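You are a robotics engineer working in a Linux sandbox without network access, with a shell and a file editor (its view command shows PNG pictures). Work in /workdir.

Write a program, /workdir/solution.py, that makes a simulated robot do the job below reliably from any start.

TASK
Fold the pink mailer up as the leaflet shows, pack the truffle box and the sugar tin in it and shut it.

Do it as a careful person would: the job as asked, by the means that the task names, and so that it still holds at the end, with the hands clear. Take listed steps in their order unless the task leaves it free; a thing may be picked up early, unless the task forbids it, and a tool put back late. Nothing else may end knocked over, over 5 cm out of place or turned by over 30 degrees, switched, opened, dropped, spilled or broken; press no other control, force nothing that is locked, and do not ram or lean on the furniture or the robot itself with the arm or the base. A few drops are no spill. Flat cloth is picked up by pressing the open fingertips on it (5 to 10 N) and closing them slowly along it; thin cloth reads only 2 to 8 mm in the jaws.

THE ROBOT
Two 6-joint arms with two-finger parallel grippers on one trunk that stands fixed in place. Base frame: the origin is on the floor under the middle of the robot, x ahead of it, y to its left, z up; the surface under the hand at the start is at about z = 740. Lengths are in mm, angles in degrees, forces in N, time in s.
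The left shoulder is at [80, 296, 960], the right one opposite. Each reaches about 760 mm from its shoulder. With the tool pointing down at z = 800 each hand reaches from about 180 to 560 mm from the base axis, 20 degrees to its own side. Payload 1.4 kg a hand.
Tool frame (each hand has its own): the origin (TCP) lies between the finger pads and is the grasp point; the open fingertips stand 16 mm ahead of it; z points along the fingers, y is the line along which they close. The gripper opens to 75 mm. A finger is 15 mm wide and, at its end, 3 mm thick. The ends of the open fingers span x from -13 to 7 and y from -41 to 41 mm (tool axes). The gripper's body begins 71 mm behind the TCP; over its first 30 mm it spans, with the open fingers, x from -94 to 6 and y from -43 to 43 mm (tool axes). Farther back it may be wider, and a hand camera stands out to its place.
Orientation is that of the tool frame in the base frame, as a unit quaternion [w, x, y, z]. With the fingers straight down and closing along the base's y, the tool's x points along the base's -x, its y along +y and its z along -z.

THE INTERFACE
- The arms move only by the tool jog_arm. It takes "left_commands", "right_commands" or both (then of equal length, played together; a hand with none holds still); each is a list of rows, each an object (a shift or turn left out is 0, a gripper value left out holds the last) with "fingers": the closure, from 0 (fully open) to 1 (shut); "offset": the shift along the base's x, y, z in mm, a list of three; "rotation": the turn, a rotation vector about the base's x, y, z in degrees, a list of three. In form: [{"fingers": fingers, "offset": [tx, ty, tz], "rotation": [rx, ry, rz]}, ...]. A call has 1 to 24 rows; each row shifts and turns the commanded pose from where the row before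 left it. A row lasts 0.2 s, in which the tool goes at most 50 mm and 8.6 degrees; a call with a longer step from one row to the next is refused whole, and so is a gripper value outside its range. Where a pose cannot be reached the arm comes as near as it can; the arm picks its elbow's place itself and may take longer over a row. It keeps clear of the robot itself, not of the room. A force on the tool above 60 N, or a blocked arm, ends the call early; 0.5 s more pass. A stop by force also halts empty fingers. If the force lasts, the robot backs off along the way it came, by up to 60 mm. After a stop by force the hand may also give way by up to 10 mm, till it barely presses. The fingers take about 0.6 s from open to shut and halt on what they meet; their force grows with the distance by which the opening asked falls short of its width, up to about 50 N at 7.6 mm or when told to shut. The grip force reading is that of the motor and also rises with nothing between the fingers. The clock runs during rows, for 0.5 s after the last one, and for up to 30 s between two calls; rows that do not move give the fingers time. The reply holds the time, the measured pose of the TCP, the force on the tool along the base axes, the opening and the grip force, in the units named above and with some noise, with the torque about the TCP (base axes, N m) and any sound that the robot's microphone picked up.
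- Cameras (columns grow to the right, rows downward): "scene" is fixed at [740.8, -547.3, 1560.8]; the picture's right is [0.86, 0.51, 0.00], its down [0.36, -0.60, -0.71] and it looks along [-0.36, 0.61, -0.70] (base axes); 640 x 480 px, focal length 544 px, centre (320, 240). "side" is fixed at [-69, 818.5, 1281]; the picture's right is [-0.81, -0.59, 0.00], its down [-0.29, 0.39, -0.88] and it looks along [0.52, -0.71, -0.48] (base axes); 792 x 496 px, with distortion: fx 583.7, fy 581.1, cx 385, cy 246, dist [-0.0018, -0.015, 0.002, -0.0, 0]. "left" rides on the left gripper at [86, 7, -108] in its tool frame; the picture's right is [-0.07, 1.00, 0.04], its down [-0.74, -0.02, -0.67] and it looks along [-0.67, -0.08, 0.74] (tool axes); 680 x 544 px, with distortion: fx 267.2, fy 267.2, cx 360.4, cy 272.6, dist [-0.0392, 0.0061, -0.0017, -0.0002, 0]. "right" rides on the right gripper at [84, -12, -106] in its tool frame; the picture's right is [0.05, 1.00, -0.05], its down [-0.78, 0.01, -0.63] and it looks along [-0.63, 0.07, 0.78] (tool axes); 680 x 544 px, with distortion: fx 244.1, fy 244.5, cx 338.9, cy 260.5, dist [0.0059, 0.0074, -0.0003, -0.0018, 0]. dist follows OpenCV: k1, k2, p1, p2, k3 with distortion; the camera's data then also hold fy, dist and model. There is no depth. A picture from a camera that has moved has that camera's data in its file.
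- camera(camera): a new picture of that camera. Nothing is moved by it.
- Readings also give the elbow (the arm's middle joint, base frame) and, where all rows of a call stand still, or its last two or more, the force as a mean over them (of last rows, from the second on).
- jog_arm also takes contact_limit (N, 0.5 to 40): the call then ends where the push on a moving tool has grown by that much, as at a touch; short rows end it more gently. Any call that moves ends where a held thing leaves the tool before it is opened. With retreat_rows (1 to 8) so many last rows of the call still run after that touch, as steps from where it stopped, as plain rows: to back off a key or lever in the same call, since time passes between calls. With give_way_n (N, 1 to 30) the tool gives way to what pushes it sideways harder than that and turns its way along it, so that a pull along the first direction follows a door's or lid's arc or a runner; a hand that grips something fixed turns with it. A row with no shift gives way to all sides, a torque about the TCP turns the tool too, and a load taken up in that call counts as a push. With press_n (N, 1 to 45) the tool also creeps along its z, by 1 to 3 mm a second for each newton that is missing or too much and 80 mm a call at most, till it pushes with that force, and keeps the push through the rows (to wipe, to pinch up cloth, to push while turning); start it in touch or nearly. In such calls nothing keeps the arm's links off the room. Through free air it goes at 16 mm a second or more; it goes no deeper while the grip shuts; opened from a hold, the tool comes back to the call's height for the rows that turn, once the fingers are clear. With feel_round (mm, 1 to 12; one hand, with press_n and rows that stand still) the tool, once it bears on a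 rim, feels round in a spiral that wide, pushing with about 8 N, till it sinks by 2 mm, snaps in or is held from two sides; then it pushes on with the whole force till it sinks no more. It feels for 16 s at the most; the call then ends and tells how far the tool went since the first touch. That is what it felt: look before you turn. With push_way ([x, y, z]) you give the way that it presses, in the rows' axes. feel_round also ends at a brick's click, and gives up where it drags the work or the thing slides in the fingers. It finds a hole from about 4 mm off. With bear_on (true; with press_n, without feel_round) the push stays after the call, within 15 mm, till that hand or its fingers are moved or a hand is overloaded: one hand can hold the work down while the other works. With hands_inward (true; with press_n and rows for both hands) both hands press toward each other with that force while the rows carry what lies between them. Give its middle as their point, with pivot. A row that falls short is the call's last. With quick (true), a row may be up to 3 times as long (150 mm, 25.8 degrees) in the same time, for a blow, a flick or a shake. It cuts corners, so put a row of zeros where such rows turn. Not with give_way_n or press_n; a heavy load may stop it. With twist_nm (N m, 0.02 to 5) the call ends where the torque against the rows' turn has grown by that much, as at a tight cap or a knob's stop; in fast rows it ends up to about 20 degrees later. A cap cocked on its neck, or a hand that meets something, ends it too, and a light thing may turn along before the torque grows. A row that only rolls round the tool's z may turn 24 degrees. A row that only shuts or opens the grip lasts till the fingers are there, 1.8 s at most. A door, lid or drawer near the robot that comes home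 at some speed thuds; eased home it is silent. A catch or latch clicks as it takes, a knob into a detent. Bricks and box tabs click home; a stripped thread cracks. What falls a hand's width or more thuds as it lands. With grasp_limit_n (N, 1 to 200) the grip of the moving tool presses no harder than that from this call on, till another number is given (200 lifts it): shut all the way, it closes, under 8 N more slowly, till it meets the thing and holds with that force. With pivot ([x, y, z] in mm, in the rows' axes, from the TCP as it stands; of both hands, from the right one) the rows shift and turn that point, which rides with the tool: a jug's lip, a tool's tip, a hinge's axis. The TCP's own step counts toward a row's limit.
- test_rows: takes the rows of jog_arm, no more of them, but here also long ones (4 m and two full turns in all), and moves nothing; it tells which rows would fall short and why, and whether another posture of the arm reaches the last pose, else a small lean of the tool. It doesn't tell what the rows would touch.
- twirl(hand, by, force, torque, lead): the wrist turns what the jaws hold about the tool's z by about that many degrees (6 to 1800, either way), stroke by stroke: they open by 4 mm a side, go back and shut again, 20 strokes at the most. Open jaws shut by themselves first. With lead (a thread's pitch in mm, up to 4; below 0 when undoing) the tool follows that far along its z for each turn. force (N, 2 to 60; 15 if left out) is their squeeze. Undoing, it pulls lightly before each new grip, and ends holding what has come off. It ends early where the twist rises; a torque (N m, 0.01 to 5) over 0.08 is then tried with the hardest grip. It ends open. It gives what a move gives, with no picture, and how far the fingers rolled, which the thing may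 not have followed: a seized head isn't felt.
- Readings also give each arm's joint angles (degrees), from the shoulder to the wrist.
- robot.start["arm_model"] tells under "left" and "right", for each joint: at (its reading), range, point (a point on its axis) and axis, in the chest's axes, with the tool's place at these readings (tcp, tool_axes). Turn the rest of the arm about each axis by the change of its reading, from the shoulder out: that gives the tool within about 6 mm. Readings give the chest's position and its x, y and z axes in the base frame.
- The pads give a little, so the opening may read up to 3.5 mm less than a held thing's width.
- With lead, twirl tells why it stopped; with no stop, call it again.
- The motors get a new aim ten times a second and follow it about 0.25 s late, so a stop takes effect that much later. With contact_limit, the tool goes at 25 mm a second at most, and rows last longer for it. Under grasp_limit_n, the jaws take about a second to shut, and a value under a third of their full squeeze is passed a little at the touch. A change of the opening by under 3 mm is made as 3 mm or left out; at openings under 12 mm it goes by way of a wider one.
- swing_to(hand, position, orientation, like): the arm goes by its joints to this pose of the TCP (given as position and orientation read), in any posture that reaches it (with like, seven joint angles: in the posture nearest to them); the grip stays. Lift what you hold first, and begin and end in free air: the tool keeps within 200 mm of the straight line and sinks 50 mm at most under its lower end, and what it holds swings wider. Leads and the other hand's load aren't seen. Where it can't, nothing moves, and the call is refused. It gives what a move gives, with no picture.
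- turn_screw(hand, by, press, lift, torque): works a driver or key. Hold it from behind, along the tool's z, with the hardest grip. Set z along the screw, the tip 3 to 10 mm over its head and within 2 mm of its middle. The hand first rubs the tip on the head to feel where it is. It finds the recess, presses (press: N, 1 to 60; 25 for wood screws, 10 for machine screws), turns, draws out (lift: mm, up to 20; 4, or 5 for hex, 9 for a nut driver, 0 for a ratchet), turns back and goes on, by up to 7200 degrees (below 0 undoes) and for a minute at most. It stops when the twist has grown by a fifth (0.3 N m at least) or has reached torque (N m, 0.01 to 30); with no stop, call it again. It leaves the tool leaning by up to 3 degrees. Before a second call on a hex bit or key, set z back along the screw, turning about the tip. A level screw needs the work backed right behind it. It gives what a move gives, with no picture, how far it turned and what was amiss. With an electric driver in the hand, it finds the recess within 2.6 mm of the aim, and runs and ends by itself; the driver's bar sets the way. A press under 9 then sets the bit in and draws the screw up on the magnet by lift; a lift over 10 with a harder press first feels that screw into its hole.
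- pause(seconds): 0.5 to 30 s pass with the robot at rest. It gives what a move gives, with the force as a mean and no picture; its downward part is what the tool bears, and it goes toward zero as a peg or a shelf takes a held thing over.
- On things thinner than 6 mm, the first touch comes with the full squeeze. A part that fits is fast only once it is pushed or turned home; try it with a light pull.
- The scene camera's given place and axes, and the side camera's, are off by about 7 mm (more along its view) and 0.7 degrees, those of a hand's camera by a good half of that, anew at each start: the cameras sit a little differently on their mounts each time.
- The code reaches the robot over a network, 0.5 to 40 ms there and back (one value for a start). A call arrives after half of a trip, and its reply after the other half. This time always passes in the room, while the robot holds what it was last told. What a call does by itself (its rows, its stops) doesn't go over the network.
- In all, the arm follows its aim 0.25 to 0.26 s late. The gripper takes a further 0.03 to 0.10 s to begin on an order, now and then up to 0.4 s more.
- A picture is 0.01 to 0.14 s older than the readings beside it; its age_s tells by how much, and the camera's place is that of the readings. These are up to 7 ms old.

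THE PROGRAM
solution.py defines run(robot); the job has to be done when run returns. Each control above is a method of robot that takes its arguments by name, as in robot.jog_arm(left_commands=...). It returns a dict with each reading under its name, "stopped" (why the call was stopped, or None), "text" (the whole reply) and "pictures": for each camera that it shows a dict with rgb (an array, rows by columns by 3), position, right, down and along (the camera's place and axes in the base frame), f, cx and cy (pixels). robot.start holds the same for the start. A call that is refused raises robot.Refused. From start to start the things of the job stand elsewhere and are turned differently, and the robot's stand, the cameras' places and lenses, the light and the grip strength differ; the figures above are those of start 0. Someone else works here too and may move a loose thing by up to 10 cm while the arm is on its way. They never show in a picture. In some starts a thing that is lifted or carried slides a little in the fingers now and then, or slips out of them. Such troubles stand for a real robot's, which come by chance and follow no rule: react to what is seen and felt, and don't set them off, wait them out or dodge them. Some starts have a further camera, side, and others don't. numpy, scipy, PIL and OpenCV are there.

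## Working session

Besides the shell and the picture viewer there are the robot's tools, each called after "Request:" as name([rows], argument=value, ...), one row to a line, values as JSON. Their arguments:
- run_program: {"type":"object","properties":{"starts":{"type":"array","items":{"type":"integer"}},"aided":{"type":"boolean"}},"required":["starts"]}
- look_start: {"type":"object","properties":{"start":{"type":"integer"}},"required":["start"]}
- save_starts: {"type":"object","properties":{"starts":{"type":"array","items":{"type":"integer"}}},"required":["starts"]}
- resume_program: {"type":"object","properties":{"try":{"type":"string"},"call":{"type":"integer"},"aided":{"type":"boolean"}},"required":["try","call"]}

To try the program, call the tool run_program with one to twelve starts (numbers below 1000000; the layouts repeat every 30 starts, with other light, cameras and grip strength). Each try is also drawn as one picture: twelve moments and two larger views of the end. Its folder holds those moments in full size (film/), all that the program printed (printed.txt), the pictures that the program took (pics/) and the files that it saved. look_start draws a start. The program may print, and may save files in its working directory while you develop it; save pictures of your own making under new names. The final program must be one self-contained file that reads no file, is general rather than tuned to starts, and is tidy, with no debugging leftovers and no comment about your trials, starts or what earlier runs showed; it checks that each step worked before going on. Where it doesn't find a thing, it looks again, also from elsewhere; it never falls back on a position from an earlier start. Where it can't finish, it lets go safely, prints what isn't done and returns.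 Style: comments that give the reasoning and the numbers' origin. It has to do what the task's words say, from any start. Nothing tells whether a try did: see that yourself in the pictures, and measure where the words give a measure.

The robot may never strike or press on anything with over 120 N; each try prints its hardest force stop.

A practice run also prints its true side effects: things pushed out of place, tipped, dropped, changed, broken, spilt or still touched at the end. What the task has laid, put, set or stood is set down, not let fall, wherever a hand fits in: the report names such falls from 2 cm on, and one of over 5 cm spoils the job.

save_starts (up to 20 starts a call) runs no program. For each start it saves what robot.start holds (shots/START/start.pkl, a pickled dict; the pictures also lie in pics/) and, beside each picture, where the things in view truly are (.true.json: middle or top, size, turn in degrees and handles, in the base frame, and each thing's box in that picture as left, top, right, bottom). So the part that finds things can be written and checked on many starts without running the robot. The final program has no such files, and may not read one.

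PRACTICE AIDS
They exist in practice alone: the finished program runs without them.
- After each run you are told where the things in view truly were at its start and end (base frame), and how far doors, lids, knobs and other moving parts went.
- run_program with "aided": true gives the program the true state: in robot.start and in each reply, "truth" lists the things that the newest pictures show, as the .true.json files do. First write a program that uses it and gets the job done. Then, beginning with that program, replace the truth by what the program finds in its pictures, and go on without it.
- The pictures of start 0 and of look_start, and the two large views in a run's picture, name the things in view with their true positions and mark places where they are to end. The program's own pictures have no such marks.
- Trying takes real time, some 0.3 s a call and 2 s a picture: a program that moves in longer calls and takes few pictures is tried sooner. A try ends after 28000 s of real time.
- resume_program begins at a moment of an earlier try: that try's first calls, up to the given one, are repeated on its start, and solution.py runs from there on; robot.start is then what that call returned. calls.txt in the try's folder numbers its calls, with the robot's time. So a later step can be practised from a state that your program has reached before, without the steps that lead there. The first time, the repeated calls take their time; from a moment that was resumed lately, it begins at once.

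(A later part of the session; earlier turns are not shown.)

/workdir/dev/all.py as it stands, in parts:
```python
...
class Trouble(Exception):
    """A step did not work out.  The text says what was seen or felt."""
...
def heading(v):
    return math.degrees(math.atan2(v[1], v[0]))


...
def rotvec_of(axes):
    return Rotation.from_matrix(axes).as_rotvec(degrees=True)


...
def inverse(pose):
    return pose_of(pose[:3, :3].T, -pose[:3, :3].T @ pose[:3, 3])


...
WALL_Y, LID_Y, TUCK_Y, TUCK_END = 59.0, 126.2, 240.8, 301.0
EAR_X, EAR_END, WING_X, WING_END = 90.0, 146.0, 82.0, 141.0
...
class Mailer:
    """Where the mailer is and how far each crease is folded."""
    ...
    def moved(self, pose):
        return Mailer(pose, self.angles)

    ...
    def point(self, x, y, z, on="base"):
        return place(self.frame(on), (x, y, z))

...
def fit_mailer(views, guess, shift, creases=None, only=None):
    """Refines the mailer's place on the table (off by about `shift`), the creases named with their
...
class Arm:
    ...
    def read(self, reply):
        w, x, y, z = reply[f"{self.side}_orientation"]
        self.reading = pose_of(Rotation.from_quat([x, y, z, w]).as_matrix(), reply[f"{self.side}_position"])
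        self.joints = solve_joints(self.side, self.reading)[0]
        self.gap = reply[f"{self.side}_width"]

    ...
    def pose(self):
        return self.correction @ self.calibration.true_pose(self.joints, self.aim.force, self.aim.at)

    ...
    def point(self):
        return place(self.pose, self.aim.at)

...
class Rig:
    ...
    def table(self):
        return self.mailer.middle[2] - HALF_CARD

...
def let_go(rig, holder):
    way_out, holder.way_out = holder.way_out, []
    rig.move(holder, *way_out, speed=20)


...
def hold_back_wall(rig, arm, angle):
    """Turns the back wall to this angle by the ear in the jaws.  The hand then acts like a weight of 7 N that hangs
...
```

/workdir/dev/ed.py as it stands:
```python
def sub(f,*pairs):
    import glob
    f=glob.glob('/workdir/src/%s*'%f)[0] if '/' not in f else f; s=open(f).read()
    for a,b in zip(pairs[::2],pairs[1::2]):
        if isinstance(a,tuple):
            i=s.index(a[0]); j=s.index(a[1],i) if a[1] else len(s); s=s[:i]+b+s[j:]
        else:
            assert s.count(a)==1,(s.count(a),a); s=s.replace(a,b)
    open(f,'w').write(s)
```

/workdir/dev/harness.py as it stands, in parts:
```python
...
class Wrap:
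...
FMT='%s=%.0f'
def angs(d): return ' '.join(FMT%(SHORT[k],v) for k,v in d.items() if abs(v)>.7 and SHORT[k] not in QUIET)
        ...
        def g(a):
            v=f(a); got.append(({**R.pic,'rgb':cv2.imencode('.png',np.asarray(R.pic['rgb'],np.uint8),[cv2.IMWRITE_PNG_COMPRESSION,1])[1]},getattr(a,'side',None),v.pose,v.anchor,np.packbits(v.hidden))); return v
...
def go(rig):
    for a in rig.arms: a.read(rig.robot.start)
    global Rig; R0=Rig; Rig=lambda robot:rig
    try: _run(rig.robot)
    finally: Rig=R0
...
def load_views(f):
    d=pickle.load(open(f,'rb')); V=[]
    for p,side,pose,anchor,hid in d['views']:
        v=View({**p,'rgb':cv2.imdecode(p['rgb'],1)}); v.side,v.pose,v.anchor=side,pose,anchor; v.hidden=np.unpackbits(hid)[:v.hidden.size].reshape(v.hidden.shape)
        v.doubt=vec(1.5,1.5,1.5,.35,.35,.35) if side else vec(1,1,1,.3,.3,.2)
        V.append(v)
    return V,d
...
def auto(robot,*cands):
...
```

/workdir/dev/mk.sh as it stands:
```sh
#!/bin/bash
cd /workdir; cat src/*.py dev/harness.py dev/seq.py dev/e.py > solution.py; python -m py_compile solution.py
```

View /workdir/dev/m.png

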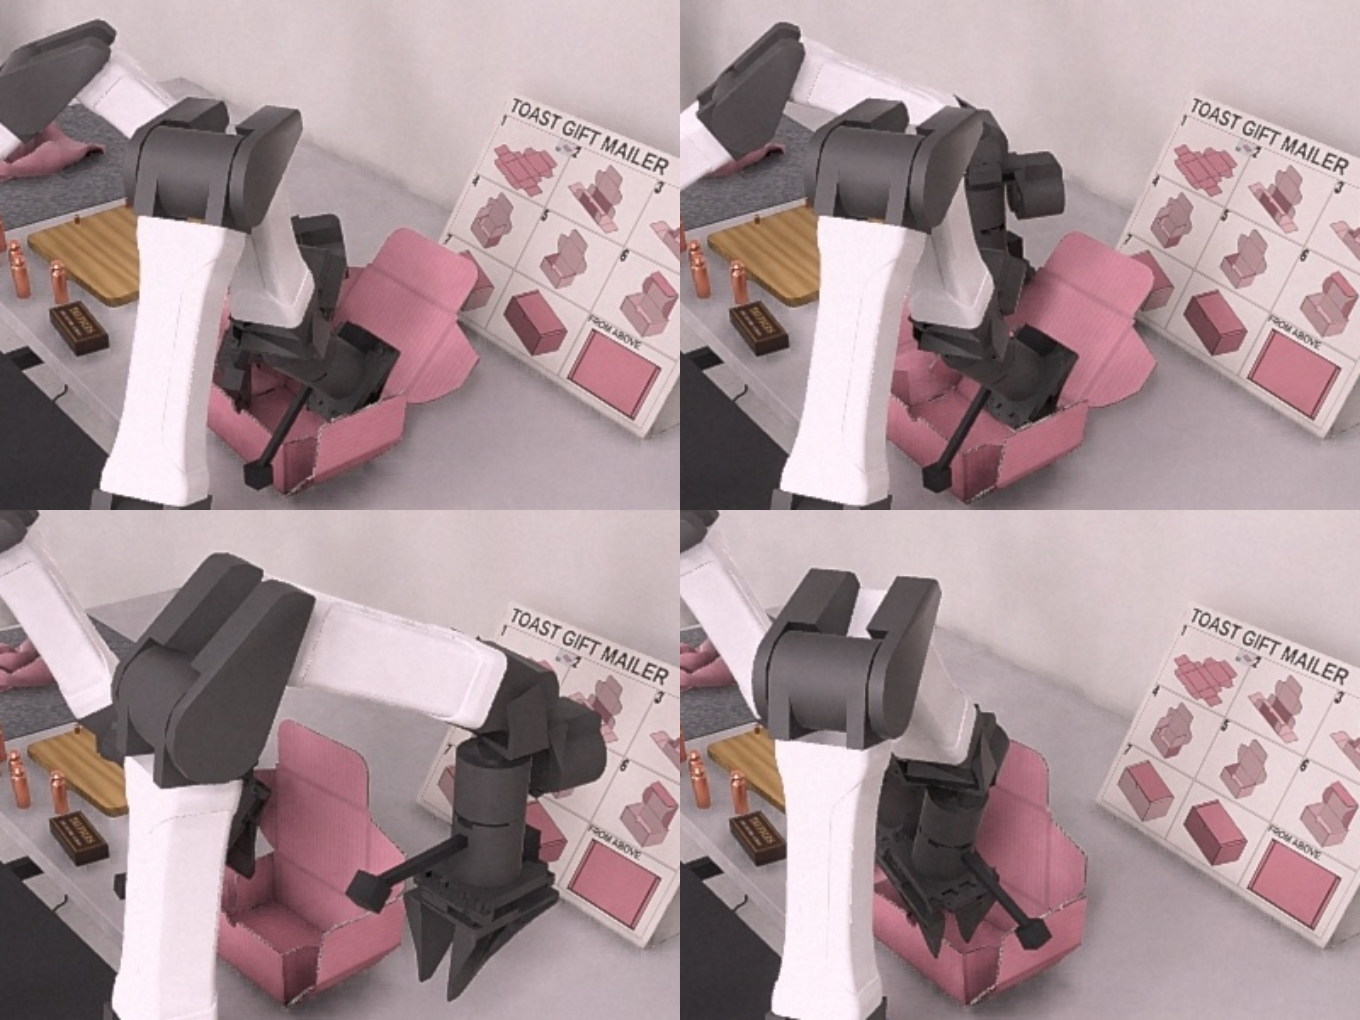

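```bash
cd /workdir; cat src/j2_place.py; grep -l "close_side" runs/1[01]*/log.txt runs/12*/log.txt | while read f; do grep -E "TROUBLE.*close_side" $f | sed "s|^|${f:5:14} |" | cut -c1-150; done
```

```text
# ------------------------------------------------------------------------------------------------
# Bringing the mailer to where both hands can work on it.
# ------------------------------------------------------------------------------------------------

BEST_DISTANCE = 418  # Farther off the hands cannot stand upright; nearer, a hard push takes them to the robot's body.
BLANK_CENTRE = vec(0, 45, 0)


def contour(mailer):
    """Points along the card's edges, in the mailer's own frame."""
    return place(inverse(mailer.pose), [place(mailer.frames[i], point) for i, point in zip(OUTLINE[0][::3], OUTLINE[1][::3])])


def work_place(rig):
    """Square in front of the robot, as far as the things round it and the table's edge allow.  Flaps may hang
    over that edge, but a fingertip could not reach one that ends just short of it."""
    mailer, around, card = rig.mailer, rig.surroundings, contour(rig.mailer)
    ends = [(INNER_END * sign, 0, 0) for side, sign in SIDES.items() if f"{side} inner wall" in mailer.lying()]
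    for_hands = [(INNER_END * sign * share, y, 0) for side, sign in SIDES.items() if f"{side} outer wall" in mailer.lying()
                 for share in (1.08, 1.2) for y in (-30, 0, 30)]
    borne = [*PANEL["base"].corners, *([(0, -108, 0), (60, -108, 0)] if "front wall" in mailer.lying() else [])]

    def cost(x, y, turn):
        pose = pose_of(rot_z(turn - 90), (x, y, mailer.middle[2]))
        lack = min(around.inside(place(pose, borne)).min(), around.distance(place(pose, card)).min() - 10, 0)
        awkward = sum(-10 < around.inside(place(pose, end)) < 16 for end in ends)
        cramped = max(20 - around.distance(place(pose, for_hands)).min(), 0) if for_hands else 0
        return abs(x - BEST_DISTANCE) + 2 * abs(y) + 8 * abs(turn) - 20 * lack + 25 * awkward + 3 * cramped, pose

    return min(itertools.starmap(cost, itertools.product(range(330, 475, 4), range(-40, 41, 10), (0, -4, 4))),
               key=lambda entry: entry[0])[1]


def glide(first, last):
    """The poses through which the mailer slides from one to another, turning about its centre."""
    change = change_between(*(pose @ pose_of(np.eye(3), BLANK_CENTRE) for pose in (first, last)))
    count = 2 + int(max(norm(change[:3]) / 15, norm(change[3:]) / 5))
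    return [motion(change * share, place(first, BLANK_CENTRE)) @ first for share in np.linspace(0, 1, count)]


def moves_to(rig, goal):
    return [pose @ inverse(rig.mailer.pose) for pose in glide(rig.mailer.pose, goal)]


def route_to(rig, goal):
    """Straight to the goal, or by way of a place to turn.  Gives the poses and the points that the card passes."""
    start, around, card = rig.mailer.pose, rig.surroundings, contour(rig.mailer)
    middle = (place(start, BLANK_CENTRE) + place(goal, BLANK_CENTRE)) / 2
    routes = [[goal]] + [[*(pose_of(pose[:3, :3], middle + (x, y, 0) - pose[:3, :3] @ BLANK_CENTRE) for pose in (start, goal)), goal]
                         for x in range(-80, 41, 20) for y in range(-120, 121, 30)]
    wanted = min(10, *(around.distance(place(pose, card)).min() for pose in (start, goal)))

    def cost(route):
        poses = [pose for leg in zip([start, *route], route) for pose in glide(*leg)]
        swept = np.vstack([place(pose, card) for pose in poses])
        lack = min(around.distance(swept).min() - wanted, swept[:, 0].min() - 130, 0,
                   min(around.inside(place(pose, BLANK_CENTRE)) for pose in poses) - 70)
        in_way = sum(cdist(good.corners[:len(COMPASS):2], swept).min() < 15 for good in rig.goods.values())
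        return len(poses) + 5 * len(route) - 20 * lack + 20 * in_way, route, swept

    return min(map(cost, routes), key=lambda entry: entry[0])[1:]


def is_at(rig, goal, slack=1):
    change = change_between(rig.mailer.pose, goal)
    return norm(change[:2]) < 7 * slack and abs(change[5]) < 1.8 * slack


def slide(rig, holds, moves):
    """Leads the holds through the mailer's moves.  The table's friction differs, so a hand that stays behind
    pushes harder; it gives way by some 5 mm a newton."""
    paths = {arm: [hold.carried(move) for move in moves] for arm, hold in holds.items()}
    ways = {arm: [way / max(norm(way), 2) for way in np.gradient([aim.point for aim in path], axis=0)] for arm, path in paths.items()}
    pushes = dict.fromkeys(holds, 1)
    for part in [*np.array_split(range(len(moves)), 1 + (len(moves) > 4)), [-1], [-1]]:
        rig.follow({arm: [path[k].but(force=path[k].force + pushes[arm] * ways[arm][k]) for k in part]
                    for arm, path in paths.items()}, speed=15)
        lags = {arm: (path[part[-1]].point - arm.point) @ ways[arm][part[-1]] for arm, path in paths.items()}
        pushes = {arm: np.clip(pushes[arm] + 0.15 * lags[arm], 0, 6) for arm in holds}
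        if part[-1] in (-1, len(moves) - 1) and max(lags.values()) < 4:
            break
    rig.follow({arm: path[-1:] for arm, path in paths.items()})
    rig.mailer = rig.mailer.moved(moves[-1] @ rig.mailer.pose)
    for arm in holds:
        arm.way_out = [aim.carried(moves[-1]) for aim in arm.way_out]


def opposite_ends(mailer):
    """Pairs of flaps that lie flat and end opposite each other, with the place along them, either way round."""
    pairs = [(f"left {part}", f"right {part}", across)
             for part, across in (("back ear", 87), ("front ear", -87), ("inner wall", 0), ("lid wing", 195))]
    for *names, across in pairs + [("front wall", "tuck flap", across) for across in (-40, 40)]:
        if set(names) <= set(mailer.lying()):
            yield from ((names, across), (names[::-1], across))


def behind(hold, up):
    """Where a hook is just clear of its flap's end, and so much higher."""
    return hold.slack(vec(*-2 * hold.force[:2], up))


def end_holds(rig, moves, names, across):
    """A hook behind each of two flaps, and through how many of the moves both hands can follow."""
    mailer, holds = rig.mailer, {}

    def reach(arm, hold):
        for count, move in enumerate(moves):
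            beside, state = [other.carried(move) for other in holds.values()], mailer.moved(move @ mailer.pose)
            if any(rig.room(arm, aim.carried(move), *beside, mailer=state) < 4 for aim in (hold, behind(hold, 45))):
                return count
        return len(moves)

    for arm, panel in zip(rig.arms, map(PANEL.get, names)):
        end, force = mailer.point(*panel.spot(panel.length, across)), -3.5 * mailer.way(*panel.away) - 2 * EZ
        hooks = [hook(mailer, arm, panel, 5, pitch, way_round).but(point=end, force=force)
                 for pitch in (12, 24, 36) for way_round in (1, -1)]
        hold = max(hooks, key=partial(reach, arm))
        moves, holds[arm] = moves[:reach(arm, hold)], hold
    return holds, len(moves)


def drag_to(rig, goal, slack=1):
    """Slides the flat card between both hands.  Fingertips on its top would not do: they grip it hardly better
    than the table does."""
    for _ in range(8):
        if is_at(rig, goal, slack):
            return
        poses = glide(rig.mailer.pose, goal)[:16]
        moves = [pose @ inverse(poses[0]) for pose in poses]

        def merit(option):
            """Over the table's edge a fingertip may catch on it."""
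            points = vec(*(place(move, hold.point) for hold in option[0].values() for move in moves[:option[1] + 1]))
            return [10 * option[1] - 20 - 3 * (rig.surroundings.inside(points).min() < 16)]

        holds, count = choose((end_holds(rig, moves, *ends) for ends in opposite_ends(rig.mailer)), merit, 10 * len(moves) - 20)
        rig.bring({arm: behind(hold, 45) for arm, hold in holds.items()})
        look(rig, *rig.arms)
        if not is_at(rig, poses[0], 2.5):
            continue
        holds = {arm: hold.carried(rig.mailer.pose @ inverse(poses[0])) for arm, hold in holds.items()}
        moves = moves_to(rig, poses[count - 1])
        rig.follow({arm: [behind(hold, 6), behind(hold, -2), hold] for arm, hold in holds.items()}, speed=10, rest=1)
        slide(rig, holds, moves)
        rig.follow({arm: [behind(hold.carried(moves[-1]), up) for up in (3, 45)] for arm, hold in holds.items()})
        look(rig, *rig.arms, shift=8)
        debug("drag", *(place(inverse(poses[0]), hold.point)[:2] for hold in holds.values()), len(moves), change_between(poses[count - 1], rig.mailer.pose)[[0, 1, 5]])


def lead(rig, arm, aims, goal):
    """Takes the upright front wall and slides the mailer by it.  If the other hand has a hold, it goes along."""
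    (start, astride, grip), holder, moves = aims, rig.other(arm), moves_to(rig, goal)
    rig.move(arm, start, astride, grip, speed=15, rest=2)
    slide(rig, {arm: grip} | ({holder: holder.aim} if holder.way_out else {}), moves)
    rig.move(arm, *(aim.carried(moves[-1]) for aim in (astride, astride, start)))


def lead_to(rig, goal, slack=1):
    """Leads the mailer to a pose with the hand that has more room for it."""
    for _ in range(3):
        if is_at(rig, goal, slack):
            return
        mailer = rig.mailer

        def room_of(option):
            arm, lean = option
            for state in (mailer, mailer.moved(goal)):
                yield from (rig.room(arm, aim, None, state, ["front wall"]) for aim, _ in plumb_stroke(state, arm.side, lean))

        arm, lean = choose(itertools.product(nearest_arms(rig, mailer.middle), (10, 20, 30, 40, 48)), room_of)
        rig.park(rig.other(arm))
        rig.travel(arm, plumb_stroke(mailer, arm.side, lean)[0][0])
        look(rig, arm)
        lead(rig, arm, [aim for aim, _ in plumb_stroke(rig.mailer, arm.side, lean)], goal)
        look(rig, arm, shift=8, creases=["front wall"])


def settle(rig):
    """Brings the mailer to its place if it is not there, after clearing the goods from its way and from
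    that of the fingers."""
    goal = work_place(rig)
    route, swept = ([], place(rig.mailer.pose, contour(rig.mailer))) if is_at(rig, goal, 2) else route_to(rig, goal)
    ends = [(x * sign, y, 0) for side, sign in SIDES.items() if f"{side} outer wall" in rig.mailer.lying()
            for x in (240, 262) for y in range(-45, 46, 15)]
    taken = np.vstack([swept, *(place(goal, end) for end in ends)])
    if route: debug("route", [(p[:2, 3], round(heading(p[:, 0]))) for p in route])
    for name, good in list(rig.goods.items()):
        if cdist(good.corners, taken).min() < (15 if route else 6):
            set_aside(rig, name, taken)
    for pose in route:
        (lead_to if rig.mailer.angles["front wall"] > 70 else drag_to)(rig, pose, 1 if pose is goal else 2)


108_start6/log TROUBLE a move ended early: stopped in row 10 (left hand): the force on the tool passed its limit at 62 N (the readings are from after 
108_start6/log TROUBLE a move ended early: stopped in row 13 (left hand): the force on the tool passed its limit at 87 N (the readings are from after 
108_start6/log TROUBLE a move ended early: stopped in row 10 (left hand): the force on the tool passed its limit at 60 N (the readings are from after 
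108_start6/log TROUBLE the tabs of the left wall did not click go run do_job act close_side latch_side
108_start6/log TROUBLE a move ended early: stopped in row 10 (left hand): the force on the tool passed its limit at 60 N (the readings are from after 
113_start15/lo TROUBLE the mailer is not as it was expected act close_side plumb_walls set_up look look
113_start15/lo TROUBLE the mailer is not as it was expected act close_side plumb_walls set_up look look
113_start15/lo TROUBLE the right wall has not rolled in go run do_job act close_side latch_side
113_start8/log TROUBLE the tabs of the right wall did not click go run do_job act close_side latch_side
113_start8/log TROUBLE the right wall has not rolled in go run do_job act close_side latch_side
122_start51/lo TROUBLE the mailer is not as it was expected act close_side plumb_walls set_up look look
124_start42/lo TROUBLE the mailer is not as it was expected act close_side plumb_walls set_up look look
```

```bash
cd /workdir; sed -n '/^def fit_mailer/,$p' src/c_vision.py
```

```text
def fit_mailer(views, guess, shift, creases=None, only=None):
    """Refines the mailer's place on the table (off by about `shift`), the creases named with their
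    uncertainties, and the views' poses, until the model's edges lie on those in the pictures.
    Gives the mailer and the share of its expected edges that were found."""
    creases = creases or {}
    first_view = 3 + len(creases)
    prior = np.r_[shift, shift, shift / 2.5, list(creases.values()), np.concatenate([v.doubt for v in views])]
    carried = np.array([[hangs_on(panel.name, name) for panel in PANELS] for name in creases])
    given = [view.pose for view in views]
    change, mailer = np.zeros(len(prior)), guess
    for trust in (2.5, 1.5, 0.9, 0.5, 0.25, 0.1, 0, 0):
        slopes, misses, reaches = [], [], []
        for k, view in enumerate(views):
            number, points, pixels, normals = expected_edges(view, mailer, only)
            pull = np.stack([((view.pixels(points + e) - pixels) * normals).sum(1) for e in (EX, EY, EZ)], 1)
            slope = np.zeros((len(points), len(prior)))
            slope[:, :2], slope[:, 2] = pull[:, :2], np.radians(np.cross(points - mailer.middle, pull)[:, 2])
            for j, name in enumerate(creases):
                panel = PANEL[name]
                turning = np.cross(points - mailer.point(*panel.corners[0], on=name), pull)
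                slope[:, 3 + j] = np.radians(turning @ mailer.way(*panel.axis, on=name)) * carried[j][number]
            slope[:, first_view + 6 * k:][:, :6] = -np.c_[pull, np.radians(np.cross(points - view.anchor, pull))]
            reaches.append(np.clip(trust * norm(slope * prior, axis=1), 2.5, 40))
            misses.append(edge_offsets(view, pixels, normals, reaches[-1]))
            slopes.append(slope)
        found = np.isfinite(np.concatenate(misses))
        slope, miss, reach = (np.concatenate(parts)[found] for parts in (slopes, misses, reaches))
        step = np.zeros(len(prior))
        for _ in range(5):
            weight = 0.3 / (1 + ((miss - slope @ step) / (0.3 * reach)) ** 2) / (reach / 2.5)
            step = np.linalg.solve(slope.T * weight @ slope + np.diag(prior ** -2.0),
                                   slope.T @ (weight * miss) - change / prior ** 2)
        change += step
        mailer = Mailer(motion(vec(*change[:2], 0, 0, 0, change[2]), guess.middle) @ guess.pose,
                        guess.angles | {name: guess.angles[name] + change[3 + j] for j, name in enumerate(creases)})
        for k, view in enumerate(views):
            view.pose = motion(change[first_view + 6 * k:][:6], view.anchor) @ given[k]
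    return mailer, (np.abs(miss) < 1.5).sum() / (len(found) + 5)


def agreement(views, mailer, only):
    """The number of the model's edge points that the pictures show within 2 mm, less that of the others.
    Points that fall on the same piece of an edge count as one."""
    score = 0
    for view in views:
        _, points, pixels, normals = expected_edges(view, mailer, only)
        reach = np.maximum(2 * view.focal[0] / norm(points - view.eye, axis=1), 1.5)
        merit = np.nan_to_num(1 - 0.5 * (edge_offsets(view, pixels, normals, reach) / reach) ** 2, nan=-1)
        score += (merit / (np.clip(1 - cdist(pixels, pixels) / (3 * reach), 0, 1) * (normals @ normals.T > 0)).sum(0)).sum()
    return score


def colour_votes(view, mailer):
    """Rays some 6 mm apart through the room round the mailer: +1 for one that sees pink, -1 for any other."""
    spacing = max(2, round(6 * view.focal[0] / norm(mailer.middle - view.eye)))
    rows, columns = (spacing * index for index in np.nonzero(view.hidden[::spacing, ::spacing] == 0))
    rays = view.rays(np.c_[columns, rows])
    near = norm(np.cross(mailer.point(0, 20, 50) - view.eye, rays), axis=1) < 240 * norm(rays, axis=1)
    return rays[near], 2 * view.pink[rows, columns][near] - 1


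RANGES = {"front wall": (0, 110), "back wall": (0, 93), "lid": (-12, 92), "tuck flap": (-6, 124), "front ear": (-70, 120),
          "back ear": (0, 120), "outer wall": (0, 90), "inner wall": (0, 180), "lid wing": (-6, 120)}


def measure(views, guess, shift, creases):
    """Like fit_mailer, for creases that may stand anywhere in their ranges.  Parents must come first.
    The lid's edges can be mistaken for the tray's, so for it and its flaps the pink area counts too."""
    mailer = fit_mailer(views, guess, shift, only=~carried_by(creases))[0]
    colours = [(view.eye, *colour_votes(view, mailer)) for view in views]

    def merit(name, only, state):
        score = agreement(views, state, only) - 0.08 * abs(state.bend(name) - guess.bend(name))
        for eye, rays, votes in colours if hangs_on(name, "lid") else ():
            score += 0.1 * votes[state.first_hit(eye, rays)[0] >= 0].sum()
        return score

    for k, name in enumerate(creases):
        angles = steps(*RANGES[name.removeprefix("left ").removeprefix("right ")], 1 if name in ("back wall", "lid") else 2)
        mailer = max((mailer.bent(name, angle) for angle in angles), key=partial(merit, name, ~carried_by(creases[k + 1:])))
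    return fit_mailer(views, mailer, 2, dict.fromkeys(creases, 2))


def lid_by_print(views, mailer):
    """A lid that is nearly shut hardly changes the outline.  This is the angle at which the print on it looks
    most alike in two views, after that likeness (up to 1)."""
    flat = np.stack(np.broadcast_arrays(*np.ogrid[-75:75, LID_Y + 8:TUCK_Y - 8], -HALF_CARD), -1)

    def likeness(angle):
        points = place(mailer.folded({"lid": angle}).frame("lid"), flat)
        shades = [sample(view.rgb[..., 1], view.pixels(points), 0) for view in views]
        prints = [(shade - cv2.blur(shade, (15, 15))) * view.shows(points) for view, shade in zip(views, shades)]
        return np.dot(*(unit(detail.ravel() + 1e-9) for detail in prints))

    return max((likeness(angle), angle) for angle in steps(66, 94, 0.5))


def search_mailer(views, guess):
    """Where the mailer, folded as it is, has pink inside its outline and none round it."""
    shifts = vec(*itertools.product(range(-128, 129, 8), range(-128, 129, 8), [0]))
    best = (-np.inf, guess)
    for turn in range(-48, 49, 4):
        turned, votes = guess.moved(motion(vec(0, 0, 0, 0, 0, turn), guess.middle) @ guess.pose), 0
        rim = np.vstack([place(turned.frames[i], point) for i, point in zip(OUTLINE[0][::6], OUTLINE[1][::6])])
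        probes = (rim[:, None] + 12 * vec(EX, -EX, EY, -EY)).reshape(-1, 3)
        for view in views:
            inside = turned.first_hit(view.eye, probes - view.eye)[0] >= 0
            pink = sample((2 * view.pink - 1) * (view.hidden == 0), view.pixels(probes + shifts[:, None]), 0)
            votes = votes + pink @ np.where(inside, 1, -3)
        if votes.max() > best[0]:
            best = votes.max(), turned.moved(pose_of(np.eye(3), shifts[votes.argmax()]) @ turned.pose)
    return best[1]
```

```bash
cd /workdir/dev; cat use.py; cat > t.py <<'EOF'
exec(open('use.py').read())
import glob
for f in ['124_start42/look421']+[g.split('runs/')[1][:-4] for g in glob.glob('/workdir/runs/122_start51/look3[6-9]*.pkl')]:
    V,d=load_views('/workdir/runs/'+f+'.pkl'); g=[v.pose for v in V]; D=[v.doubt for v in V]
    out=[]
    for lee in (1,2.5,4,6):
        for v,p,dd in zip(V,g,D): v.pose,v.doubt=p,dd*lee
        M,s=fit_mailer(V,Mailer(d['pose'],d['angles']),4*min(lee,2.5))
        c=V[0].pose@inverse(g[0]); out.append('%.2f %s'%(s,M.axes.T@rotvec_of(c[:3,:3])))
    print(f,len(V),*out)
EOF
python t.py; grep -h -A12 "close the right side" ../runs/12[124]*/log.txt | grep -E "TRUE" | awk '{print $7}' | grep -E '^[0-9]+$' | sort | uniq -c; for f in ../runs/12[124]*/log.txt; do echo -n "${f:8:13} "; sed -n '/close the right side/,/close the left/p' $f | grep -E "share|bw=(8[0-9]|9[0-9])" | head -4 | sed -E 's/.*TRUE \[[0-9]+, -?[0-9]+, ([0-9]+)\] -?[0-9]+ ([0-9]*).*(bw=[0-9]+).*/t\2 \3/' | tr '\n' ' '; echo; done
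```

```text
import glob,pickle,json,sys,time
exec(compile(''.join(open(f).read() for f in sorted(glob.glob('/workdir/src/*.py'))),'/workdir/dev/all.py','exec'))
open('/workdir/dev/all.py','w').write(''.join(open(f).read() for f in sorted(glob.glob('/workdir/src/*.py'))))
np.set_printoptions(precision=1,suppress=True,linewidth=200)
def things(s):
    T={}
    for f in sorted(glob.glob(f'/workdir/shots/{s}/pics/*.true.json')):
        for t in json.load(open(f))['things']: T[t['name']]=t
    return T
def start(s): return pickle.load(open(f'/workdir/shots/{s}/start.pkl','rb'))
def load(f):
    p=json.load(open(f.replace('.png','.json'))); p['rgb']=cv2.imread(f)[...,::-1].copy(); return p
def sheet(ims,cols,out='/workdir/dev/m.png'):
    h=max(i.shape[0] for i in ims); w=max(i.shape[1] for i in ims); S=np.zeros((h*-(-len(ims)//cols),w*cols,3),np.uint8)
    for k,i in enumerate(ims): S[k//cols*h:,k%cols*w:][:i.shape[0],:i.shape[1]]=i if i.ndim==3 else i[...,None]
    cv2.imwrite(out,S[...,::-1])
exec(open('/workdir/dev/harness.py').read())
exec(open('/workdir/dev/seq.py').read())
def pic_of(r,n):
    k=sum('camera' in l for l in open(r+'/calls.txt').read().split('\n')[:n])
    return sorted(f for f in glob.glob(r+'/pics/*.png') if not f.split('/')[-1].startswith('000'))[k-1]
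124_start42/look421 1 0.27 [-0.2  0.6 -0. ] 0.36 [ 0.1 -0.9 -0.1] 0.38 [ 0.  -1.3 -0.1] 0.38 [ 0.  -1.5 -0.2]
122_start51/look391 3 0.07 [-0.1 -0.   0. ] 0.10 [-0.2 -0.2 -0.4] 0.10 [-0.2 -0.7 -0.6] 0.11 [-0.2 -1.8 -1. ]
122_start51/look364 2 0.14 [ 0.1  0.1 -0.2] 0.40 [0.7 0.  0.2] 0.42 [1.7 0.9 1.2] 0.41 [1.5 0.1 1.2]
122_start51/look378 3 0.11 [ 0.  -0.   0.1] 0.12 [ 0.6 -0.9 -0.6] 0.14 [ 1.1 -1.4 -0.2] 0.16 [ 1.1 -1.7 -0.7]
      2 1
121_start35/l t bw=88 #375 look r [416.4 -7.3] -89.2 bw=88(+0) t bw=88 t bw=88 
121_start36/l t bw=88 t bw=88 #371 look r [412.3 3.8] -93.5 bw=88(+0) t bw=88 
121_start37/l t bw=88 #347 look r [421.3 -5. ] -91.4 bw=88(-0) t bw=88 t bw=88 
121_start39/l t bw=87 share 0.55 #351 look r [422.3 0.3] -92.1 bw=87(-0) t bw=87 
121_start58/l t bw=88 t bw=86 #338 look r [402.6 1. ] -95.6 bw=86(-0) t bw=86 
122_start38/l 
122_start43/l t bw=88 #351 look r [418.7 -2.5] -91.6 bw=88(-0) t bw=88 t bw=88 
122_start47/l t bw=88 #341 look r [419.3 -3.6] -91.1 bw=88(-0) t bw=88 t bw=88 
122_start49/l t1 bw=88 #368 look r [437.1 2.1] -89.7 bw=88(-0) t1 bw=88 t bw=88 
122_start51/l t bw=88 t bw=87 #364 look r [418. 0.] -90.0 bw=88(+1) t bw=87 
122_start52/l t bw=88 t bw=88 #349 look r [406.2 4.7] -94.6 bw=87(-0) t bw=88 
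122_start55/l t bw=88 t bw=88 #374 look r [411.6 4.1] -94.0 bw=88(-0) t bw=88 
122_start57/l t bw=89 t bw=87 #351 look r [405.9 3.1] -93.3 bw=87(-1) t bw=87 
122_start75/l t bw=88 #360 look r [445.7 -5.9] -89.7 bw=88(-0) t bw=88 t bw=88 
122_start76/l t bw=87 t bw=86 #365 look r [412.8 -2.7] -92.3 bw=86(-0) t bw=86 
124_start105/ t bw=88 #362 look r [450.9 -4.5] -88.1 bw=87(-0) t bw=88 t bw=88 
124_start30/l t1 bw=88 #352 look r [418. 2.1] -90.0 bw=88(-0) t bw=88 t bw=88 
124_start32/l t bw=87 #351 look r [419.1 -2.8] -89.5 bw=87(-0) t bw=87 t bw=88 
124_start40/l t bw=87 #347 look r [421.9 8.1] -90.4 bw=87(-0) t bw=87 t bw=88 
124_start41/l t bw=88 #383 look r [417.2 -11.3] -92.0 bw=88(-0) t bw=88 t bw=88 
124_start42/l share 0.61 t3 bw=87 t3 bw=87 #435 look lr [422.5 0.3] -83.6 fw=98(+15) bw=90(+53) row=51(+5) riw=98(+68) 
124_start44/l t bw=88 #344 look r [424.7 -1.4] -90.2 bw=88(-0) t bw=88 t bw=88 
124_start61/l t1 bw=88 share 0.60 #347 look r [417.1 -0.6] -90.0 bw=87(-1) t bw=87 
124_start63/l t bw=87 #350 look r [420.2 -1.1] -88.7 bw=87(-0) t bw=87 t bw=87 
124_start64/l t bw=88 share 0.51 #401 look r [420.2 0.6] -90.7 bw=89(+0) t bw=89 
124_start68/l t bw=88 share 0.51 #346 look r [419.6 -1.6] -90.5 bw=87(-1) t bw=88 
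124_start81/l t bw=88 #379 look r [419.5 0.6] -90.1 bw=88(-0) t bw=88 t bw=88 
```

```bash
cd /workdir/dev; cat > t.py <<'EOF'
exec(open('use.py').read())
import glob,re
L=[]
for f in sorted(glob.glob('/workdir/runs/12[124]*/log.txt')):
    t=open(f).read().split('\n')
    for a,b in zip(t,t[1:]):
        if (a.startswith('share') or 'not as it was' in a) and ' look ' in b: L.append((f[:-7]+'look%03d.pkl'%int(b.split()[0][1:]),a[:10]))
for f,a in L:
    V,d=load_views(f); g=[v.pose for v in V]; D=[v.doubt for v in V]; G=Mailer(d['pose'],d['angles']); cr=d['kw'].get('creases') or (); sh=d['kw'].get('shift',4)
    for lee in (1,2.5):
        for v,p,dd in zip(V,g,D): v.pose,v.doubt=p,dd*lee
        M,s=(measure if cr else fit_mailer)(V,G,sh*lee,cr)
    loose={n:3 for n,x in M.angles.items() if abs(x)>10}
    M2,s2=fit_mailer(V,M,sh,loose)
    t=d['truth'].get('pink mailer')
    print(f[14:],a,len(V),'%.2f %.2f'%(s,s2),M.middle[:2],M2.middle[:2],'%.0f'%heading(M2.axes[:,0]),t and (t['centre'][:2],t['yaw'],t['tilt']),angs({n:M2.angles[n]-M.angles[n] for n in loose}))
EOF
python t.py
```

```text
121_start37/look408.pkl share 0.61 2 0.61 0.80 [425.3  -9.4] [425.9  -9.6] -92 ([425.0, -9.0], -91.0, 0) fw=-1 low=-1 lwt=-2
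121_start39/look351.pkl share 0.55 2 0.55 0.60 [422.3   0.3] [421.9  -0.7] -92 ([422.0, -1.0], -92.0, 0) fw=-2 low=-2 liw=1 rbe=-3
121_start39/look420.pkl share 0.62 2 0.62 0.62 [410.8   0.7] [410.7   0.6] -90 ([410.0, -1.0], -90.0, 0) 
122_start47/look401.pkl share 0.62 2 0.62 0.63 [421.  -12.5] [421.9 -12.4] -90 ([421.0, -12.0], -90.0, 0) fw=-2 bw=1 lwt=-1
122_start51/look364.pkl TROUBLE th 2 0.12 0.13 [428.7   4.2] [427.8   4.9] -86 ([397.0, 11.0], -100.0, 0) low=1 rbe=1
122_start51/look378.pkl TROUBLE th 3 0.17 0.18 [414.9  56.6] [417.7  55.8] -129 ([395.0, 57.0], -126.0, 43) bw=1 lfe=-1 rwt=1 riw=1
122_start51/look391.pkl TROUBLE th 3 0.06 0.07 [444.6  12.6] [441.9   5.8] -111 ([395.0, 57.0], -126.0, 43) bw=-4 low=-1 liw=-1
122_start51/look404.pkl TROUBLE th 3 0.07 0.08 [422.   -0.2] [423.9   0.5] -112 ([395.0, 57.0], -126.0, 43) low=1 liw=1 row=-2
122_start55/look510.pkl share 0.55 2 0.55 0.59 [417.1  -1.4] [417.4  -1.1] -90 ([417.0, -1.0], -89.0, 0) fw=2 lwt=-1 rwt=-1 rlw=-1
124_start41/look527.pkl share 0.61 2 0.61 0.84 [418.8   2.6] [417.3   3.2] -90 ([417.0, 2.0], -90.0, 0) fw=3 rwt=-1
124_start41/look555.pkl share 0.60 2 0.60 0.69 [417.7   2. ] [418.1   3.4] -89 ([418.0, 3.0], -89.0, 0) fw=4 low=-3 lwt=-2 rwt=-2 rlw=-2
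124_start41/look598.pkl share 0.62 2 0.62 0.83 [419.3   1.1] [418.8   1.5] -89 ([419.0, 3.0], -89.0, 0) fw=4 tf=2 low=-1 row=-1 rlw=3
124_start42/look410.pkl share 0.61 2 0.61 0.82 [399.8  -2.6] [399.1  -4.5] -91 ([397.0, -9.0], -91.0, 0) bw=-1 lfe=-1 lbe=1 low=-8 liw=-3 row=-2
124_start42/look421.pkl TROUBLE th 1 0.36 0.40 [395.5  -4.1] [395.   -4.9] -90 ([396.0, -7.0], -90.0, 3) fw=-4 row=1 riw=-2
124_start42/look435.pkl TROUBLE th 3 0.10 0.11 [413.3  -5.3] [414.5  -7.7] -80 ([383.0, -5.0], -87.0, 36) bw=2 low=-1 row=1
124_start42/look448.pkl TROUBLE th 3 0.12 0.14 [463.    1.1] [466.4   2.3] -50 ([383.0, -5.0], -87.0, 36) bw=1 liw=2 rbe=1 row=-2 rwt=-2 riw=-1
124_start42/look461.pkl TROUBLE th 3 0.13 0.13 [441.5 -11.6] [448.3 -10.8] -77 ([383.0, -5.0], -87.0, 36) lbe=-1 low=-1 liw=1
124_start61/look340.pkl share 0.60 1 0.60 0.60 [384.2   5.7] [383.9   5.4] -90 ([385.0, 4.0], -90.0, 1) 
124_start64/look393.pkl share 0.51 1 0.51 0.62 [349.4   1.4] [349.2   1.2] -92 ([352.0, 3.0], -92.0, 0) fw=1 low=-1
124_start68/look346.pkl share 0.51 2 0.51 0.82 [419.6  -1.6] [420.5   0. ] -91 ([422.0, -1.0], -91.0, 0) fw=-7 lfe=-1 liw=-1 rfe=-2 rbe=-1 riw=-1
```

```bash
cd /workdir/dev; cat > p.py <<'EOF'
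from ed import sub
sub('g_', '''            break
    if share < 0.45:''','''            break
    else:  # Other creases may have given way a little, too.
        loosened, share = fit_mailer(views, mailer, shift, {name: 3 for name, angle in mailer.angles.items() if abs(angle) > 10})
        mailer = mailer.moved(loosened.pose)
    if share < 0.45:''')
sub('i_', '''    """Turns the back wall to this angle by the ear in the jaws.  The hand then acts like a weight of 7 N that hangs
    in front of the crease, which keeps the wall up and the tray down without any push along the table."""''',
'''    """Turns the back wall to this angle by the ear in the jaws.  The hand then acts like a weight of 7 N that hangs
    over the base, which keeps the wall up and the tray flat without any push along the table."""''',
'''mailer.point(EAR_X * arm.sign, WALL_Y - np.interp''','''mailer.point(EAR_X / 2 * arm.sign, WALL_Y - np.interp''')
sub('m_', '''    if arm.way_out:
        return let_go(rig, arm)''','''    if arm.way_out:
        # A back wall that was left to snap down would tip the tray up.
        if arm.aim.gap == 0 and rig.mailer.angles["back wall"] > 70 and not rig.clicks:
            hold_back_wall(rig, arm, 52)
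        return let_go(rig, arm)''')
EOF
python p.py; cat > e.py <<'EOF'
_roll=roll_side
def roll_side(rig,arm):
    if rig.attempt==0 and not rig.latched: raise Trouble('injected')
    _roll(rig,arm)
def main(robot):
    global UNTIL,FMT; UNTIL='crs'
    go(auto(robot,'124:rrow'))
EOF
./mk.sh
```

```text
(no output)
```

Request:
resume_program(try="124_start42", call=393, aided=true)

```text
start 42: the program ran to its end; ended at 953 s after 140 calls; force stops 0; side effects: none; picture: runs/132_start42/film.png
truly, at the start (base frame, mm): pink mailer middle [448.0, 84.0, 736.0], turned -155.0 degrees; truffle box middle [331.0, 350.0, 745.0], turned -98.0 degrees; pink mailer inside top [450.0, 80.0, 737.0], turned -155.0 degrees; sugar tin middle [456.0, -245.0, 744.0], turned -103.0 degrees; pink mailer right inner wall middle [266.0, 0.0, 736.0], turned to -0.0 degrees (shut 90.0, open 0.0); pink mailer right wall top middle [299.0, 16.0, 736.0], turned to -0.0 degrees (shut 90.0, open 0.0); pink mailer right back ear middle [380.0, -47.0, 736.0], turned to -0.0 degrees (shut 90.0, open 0.0); pink mailer right outer wall middle [333.0, 31.0, 736.0], turned to -0.0 degrees (shut 90.0, open 0.0); pink mailer right front ear middle [304.0, 118.0, 736.0], turned to -0.0 degrees (shut 90.0, open 0.0); pink mailer front wall middle [409.0, 168.0, 736.0], turned to 0.0 degrees (shut 90.0, open 0.0); pink mailer right lid wing middle [428.0, -128.0, 736.0], turned to 0.0 degrees (shut 90.0, open 0.0); copper post middle [355.0, 447.0, 765.0], turned -23.0 degrees; pink mailer left front ear middle [516.0, 215.0, 736.0], turned to -0.0 degrees (shut 90.0, open 0.0); pink mailer back wall middle [487.0, 0.0, 736.0], turned to -0.0 degrees (shut 90.0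, open 0.0); copper post middle [321.0, 496.0, 765.0], turned 4.0 degrees; pink mailer lid middle [525.0, -83.0, 736.0], turned to -0.0 degrees (shut 90.0, open 0.0)
truly, at the end (base frame, mm): pink mailer middle [427.0, 10.0, 736.0], turned -89.0 degrees; truffle box middle [331.0, 350.0, 745.0], turned -98.0 degrees; pink mailer inside top [431.0, 10.0, 737.0], turned -89.0 degrees; sugar tin middle [413.0, -320.0, 744.0], turned -102.0 degrees; pink mailer right wall top middle [430.0, -80.0, 803.0], turned to 94.9 degrees (shut 90.0, open 0.0); pink mailer left front ear middle [391.0, 101.0, 769.0], turned to 84.7 degrees (shut 90.0, open 0.0); pink mailer left inner wall middle [423.0, 173.0, 814.0], turned to 23.9 degrees (shut 90.0, open 0.0); pink mailer left wall top middle [424.0, 157.0, 781.0], turned to 1.9 degrees (shut 90.0, open 0.0); pink mailer left lid wing middle [487.0, 118.0, 861.0], turned to -1.5 degrees (shut 90.0, open 0.0); pink mailer right lid wing middle [492.0, -96.0, 861.0], turned to 0.4 degrees (shut 90.0, open 0.0); pink mailer left back ear middle [458.0, 102.0, 768.0], turned to 86.6 degrees (shut 90.0, open 0.0); pink mailer left outer wall middle [424.0, 129.0, 758.0], turned to 39.9 degrees (shut 90.0, open 0.0); pink mailer right outer wall middle [430.0, -84.0, 770.0], turned to 89.6 degrees (shut 90.0, open 0.0); pink mailer right inner wall middle [430.0, -77.0, 769.0], turned to 85.5 degrees (shut 90.0, open 0.0); pink mailer right front ear middle [396.0, -81.0, 769.0], turned to 89.5 degrees (shut 90.0, open 0.0); pink mailer right back ear middle [463.0, -79.0, 768.0], turned to 89.5 degrees (shut 90.0, open 0.0)
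truly, parts that move: pink mailer right inner wall turns from 90 (shut) to 0 (open) degrees: -0 at the start, -0 to 128.6 on the way, 85.5 at the end; pink mailer right wall top turns from 90 (shut) to 0 (open) degrees: -0 at the start, -0.7 to 94.9 on the way, 94.9 at the end; pink mailer right back ear turns from 90 (shut) to 0 (open) degrees: -0 at the start, -0 to 154.6 on the way, 89.5 at the end; pink mailer right outer wall turns from 90 (shut) to 0 (open) degrees: -0 at the start, -0 to 90.5 on the way, 89.6 at the end; pink mailer right front ear turns from 90 (shut) to 0 (open) degrees: -0 at the start, -74 to 149.6 on the way, 89.5 at the end; pink mailer front wall turns from 90 (shut) to 0 (open) degrees: 0 at the start, 0 to 159.9 on the way, 87.1 at the end; pink mailer right lid wing turns from 90 (shut) to 0 (open) degrees: 0 at the start, 0 to 0.4 on the way, 0.4 at the end; pink mailer left front ear turns from 90 (shut) to 0 (open) degrees: -0 at the start, -74 to 149.1 on the way, 84.7 at the end
Could not close the right side: injected.
Could not close the right side: the hands find no room.
```

```bash
cd /workdir; cut -c1-170 runs/132_start42/log.txt
```

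```text
== close the right side 0
 room 1 set_up
 ('0', '1 l lfe f(-24,-14); 6 r own [24 66 36 73 0 22]') [-45. 12.] [-1.6 2.1 -9.7]
#397 look rl [413.5 1.2] -86.8
 #398 near l [-41.8 13.4 11.8] err [3.2 1.4 1.3] push [-2.3 -1.1 3.4] w 70.0
 #399 hold l [-41.6 17.7 5.4] err [6.6 7.2 3.9] push [-2.4 -1.7 0.1] w 70.0
 #400 hold l [-40.3 18.6 7.3] err [7.9 8.1 5.8] push [-1.7 -1.6 -16.5] w 69.6
 #403 r [101.4 30.8 41.3] err [11.4 -16.1 -5.2] push [0.8 -4. -1.6] w 2.0
 #404 TRUE [403, -5, 739] -93 2 fw=91 bw=47 lfe=86 lbe=87 low=39 lwt=2 rfe=88 rbe=84 row=49 rwt=3 riw=28
 #405 r [55.5 -9. 40.3] err [10.5 -16. -4.7] push [-0.9 2.6 -13. ] w 2.2
 #406 TRUE [403, -5, 738] -94 2 fw=91 bw=47 lfe=86 lbe=87 low=35 lwt=2 rfe=88 rbe=84 row=49 rwt=3 riw=28
#410 look l [392.5 -10.6] -87.7 bw=45(-1)
 #413 l [-43.1 4.9 45.6] err [1.9 -2.1 0.6] push [-0.4 0. -7.3] w 2.0
 #414 TRUE [387, -18, 736] -88 bw=45 lfe=85 lbe=90 low=39 lwt=2 liw=24 llw=1 rfe=88 rbe=90 row=48 rwt=3 riw=28
 #417 l [-43.7 19.3 48.2] err [1.3 -1.7 3.2] push [-0.6 0.8 -8.1] w 2.0
 #418 TRUE [388, -18, 738] -88 1 fw=89 bw=88 lfe=85 lbe=88 low=39 lwt=2 liw=24 llw=1 rfe=88 rbe=90
share 0.48
#421 look r [386.5 -16. ] -87.1
#429 look r [419.5 6.9] -90.1 bw=89(+0)
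back wall 88.68291862405403
 #430 TRUE [421, 6, 736] -90 fw=85 bw=88 lfe=85 lbe=89 low=39 lwt=2 liw=24 llw=1 rfe=88 row=48 rwt=3 riw=28
TROUBLE injected go run do_job act close_side roll_side
 #433 TRUE [419, 7, 736] -91 fw=87 bw=88 lfe=85 lbe=90 low=39 lwt=2 liw=24 llw=1 rfe=88 row=48 rwt=3 riw=28
 #435 l [-48.8 8.6 47.7] err [-3.8 -0.4 2.7] push [0.4 -0.1 -7.3] w 2.0
 #436 TRUE [419, 7, 736] -91 fw=87 bw=52 lfe=85 lbe=92 low=39 lwt=2 liw=24 llw=1 rfe=88 rwt=3 riw=28
#448 look lr [421.2 8.6] -90.5 fw=73(-15) bw=26(+0) row=80(+32) riw=64(+33)
== close the right side 1
 room -inf set_up
TROUBLE the hands find no room do_job act close_side raise_back_wall set_up choose
 #449 TRUE [419, 7, 736] -91 fw=87 lfe=85 lbe=87 low=39 lwt=2 liw=24 rfe=88 rbe=90 row=48 rwt=3 riw=28
#462 look lr [419.4 9.4] -90.9 fw=87(-0) bw=35(+0) row=31(-17) riw=46(+15)
== raise the right outer wall 0
#466 look rl [418.9 7.2] -90.9
 #467 near l [-41.1 9.8 13.1] err [3.9 -2.2 2.6] push [0. 1. -1.8] w 40.0
 #468 hold l [-46.6 11.3 2.9] err [2.2 -2.9 1.4] push [0.2 1.1 -4.8] w 40.0
 #469 hold l [-46.1 12.9 5.7] err [2.8 -1.3 4.2] push [0.2 0.6 -18.6] w 39.8
#481 look rl [419.7 7.6] -89.9 row=46(-5) riw=44(+12)
 #482 TRUE [421, 6, 736] -90 fw=87 bw=44 lfe=85 lbe=87 low=39 lwt=2 liw=24 rfe=88 rbe=90 row=51 rwt=3 riw=29
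== close the right side 2
 travel r -3 ends 29 15 at 17/18 15 r own [25 62 44 73 1 26]; 17 l lfe h(90,-116)
#486 look rl [418.6 7. ] -90.2
 #487 near l [-18.1 -2.6 13.4] err [1.9 -2.6 2.9] push [-0. 0.7 -1.4] w 40.0
 #488 hold l [-22.2 -1.7 2.3] err [-0.2 -4.4 0.8] push [0.1 0.6 -3.9] w 40.0
 #489 hold l [-20.6 0.1 4.9] err [1.3 -2.5 3.4] push [-0. 0.1 -15.8] w 40.0
 #492 r [90.9 42.8 46.1] err [0.9 -4. -0.4] push [0.2 -1.1 0.1] w 2.0
 #493 TRUE [421, 6, 736] -90 fw=87 bw=56 lfe=85 lbe=87 low=39 lwt=2 rfe=88 rbe=90 row=51 rwt=3 riw=29
 #494 r [46.8 3.8 44.2] err [1.8 -3.2 -0.8] push [0.1 0.1 -6.2] w 2.0
 #495 TRUE [421, 6, 736] -90 fw=87 bw=56 lfe=85 lbe=87 low=39 lwt=2 rfe=88 rbe=90 row=51 rwt=3 riw=29
#499 look l [421.4 11.4] -89.4 bw=55(-1)
 #502 l [-39.3 11.6 47.8] err [5.7 1.4 2.8] push [-0.4 -0.2 -7.7] w 2.0
 #503 TRUE [421, 7, 736] -90 bw=56 lfe=85 lbe=89 low=40 lwt=2 liw=24 llw=-1 rfe=88 rbe=90 row=50 rwt=3 riw=29
 #506 l [-40.5 22.4 50.1] err [4.5 1.4 5.1] push [-0.5 0.5 -8.8] w 2.0
 #507 TRUE [423, 6, 738] -89 1 fw=87 bw=89 l=-5 lfe=85 lbe=88 low=40 lwt=2 liw=24 llw=-1 rfe=88 rbe=90
#510 look r [423.4 13. ] -88.4 bw=86(-3)
back wall 86.09304451240436
 #511 TRUE [423, 7, 738] -89 2 fw=87 bw=89 lfe=85 lbe=88 low=40 lwt=2 liw=24 llw=-1 rfe=88 row=50 rwt=3 riw=29
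 room 3 set_up
 ('0', '-7 l lbe f(-12,0); -7 l llw f(-82,-58); -6 l l f(-82,-58)') [-43. 19.8] [0.1 5.7 -8.2]
#517 look r [422.4 13.5] -88.6 row=46(+0)
 #519 r [87.7 4.8 27. ] err [1.5 -1.2 8.2] push [-0.9 3.8 -6.7] w 11.2
 #520 TRUE [424, 8, 736] -88 bw=89 lfe=85 lbe=87 low=40 lwt=2 liw=24 llw=-3 rfe=90 rbe=90 row=90 rwt=44 riw=129
 #523 TRUE [425, 8, 736] -87 bw=90 lfe=85 lbe=86 low=40 lwt=2 liw=24 llw=-3 rfe=90 rbe=90 row=90 rwt=57 riw=123
 #525 heard: click, click
 #525 r [72.4 -44.3 56.4] err [3.1 -6.3 -12.1] push [0.2 1.9 -40.5] w 14.6
 #526 TRUE [425, 8, 736] -87 bw=89 lfe=85 lbe=86 low=40 lwt=2 liw=24 llw=-3 rfe=90 rbe=90 row=90 rwt=95 riw=86
#532 look rl [425.9 10.4] -88.5 l=-3(+0)
 #533 TRUE [427, 10, 736] -89 lfe=85 lbe=87 low=40 lwt=2 liw=24 llw=-2 rfe=90 rbe=90 row=90 rwt=95 riw=86
```

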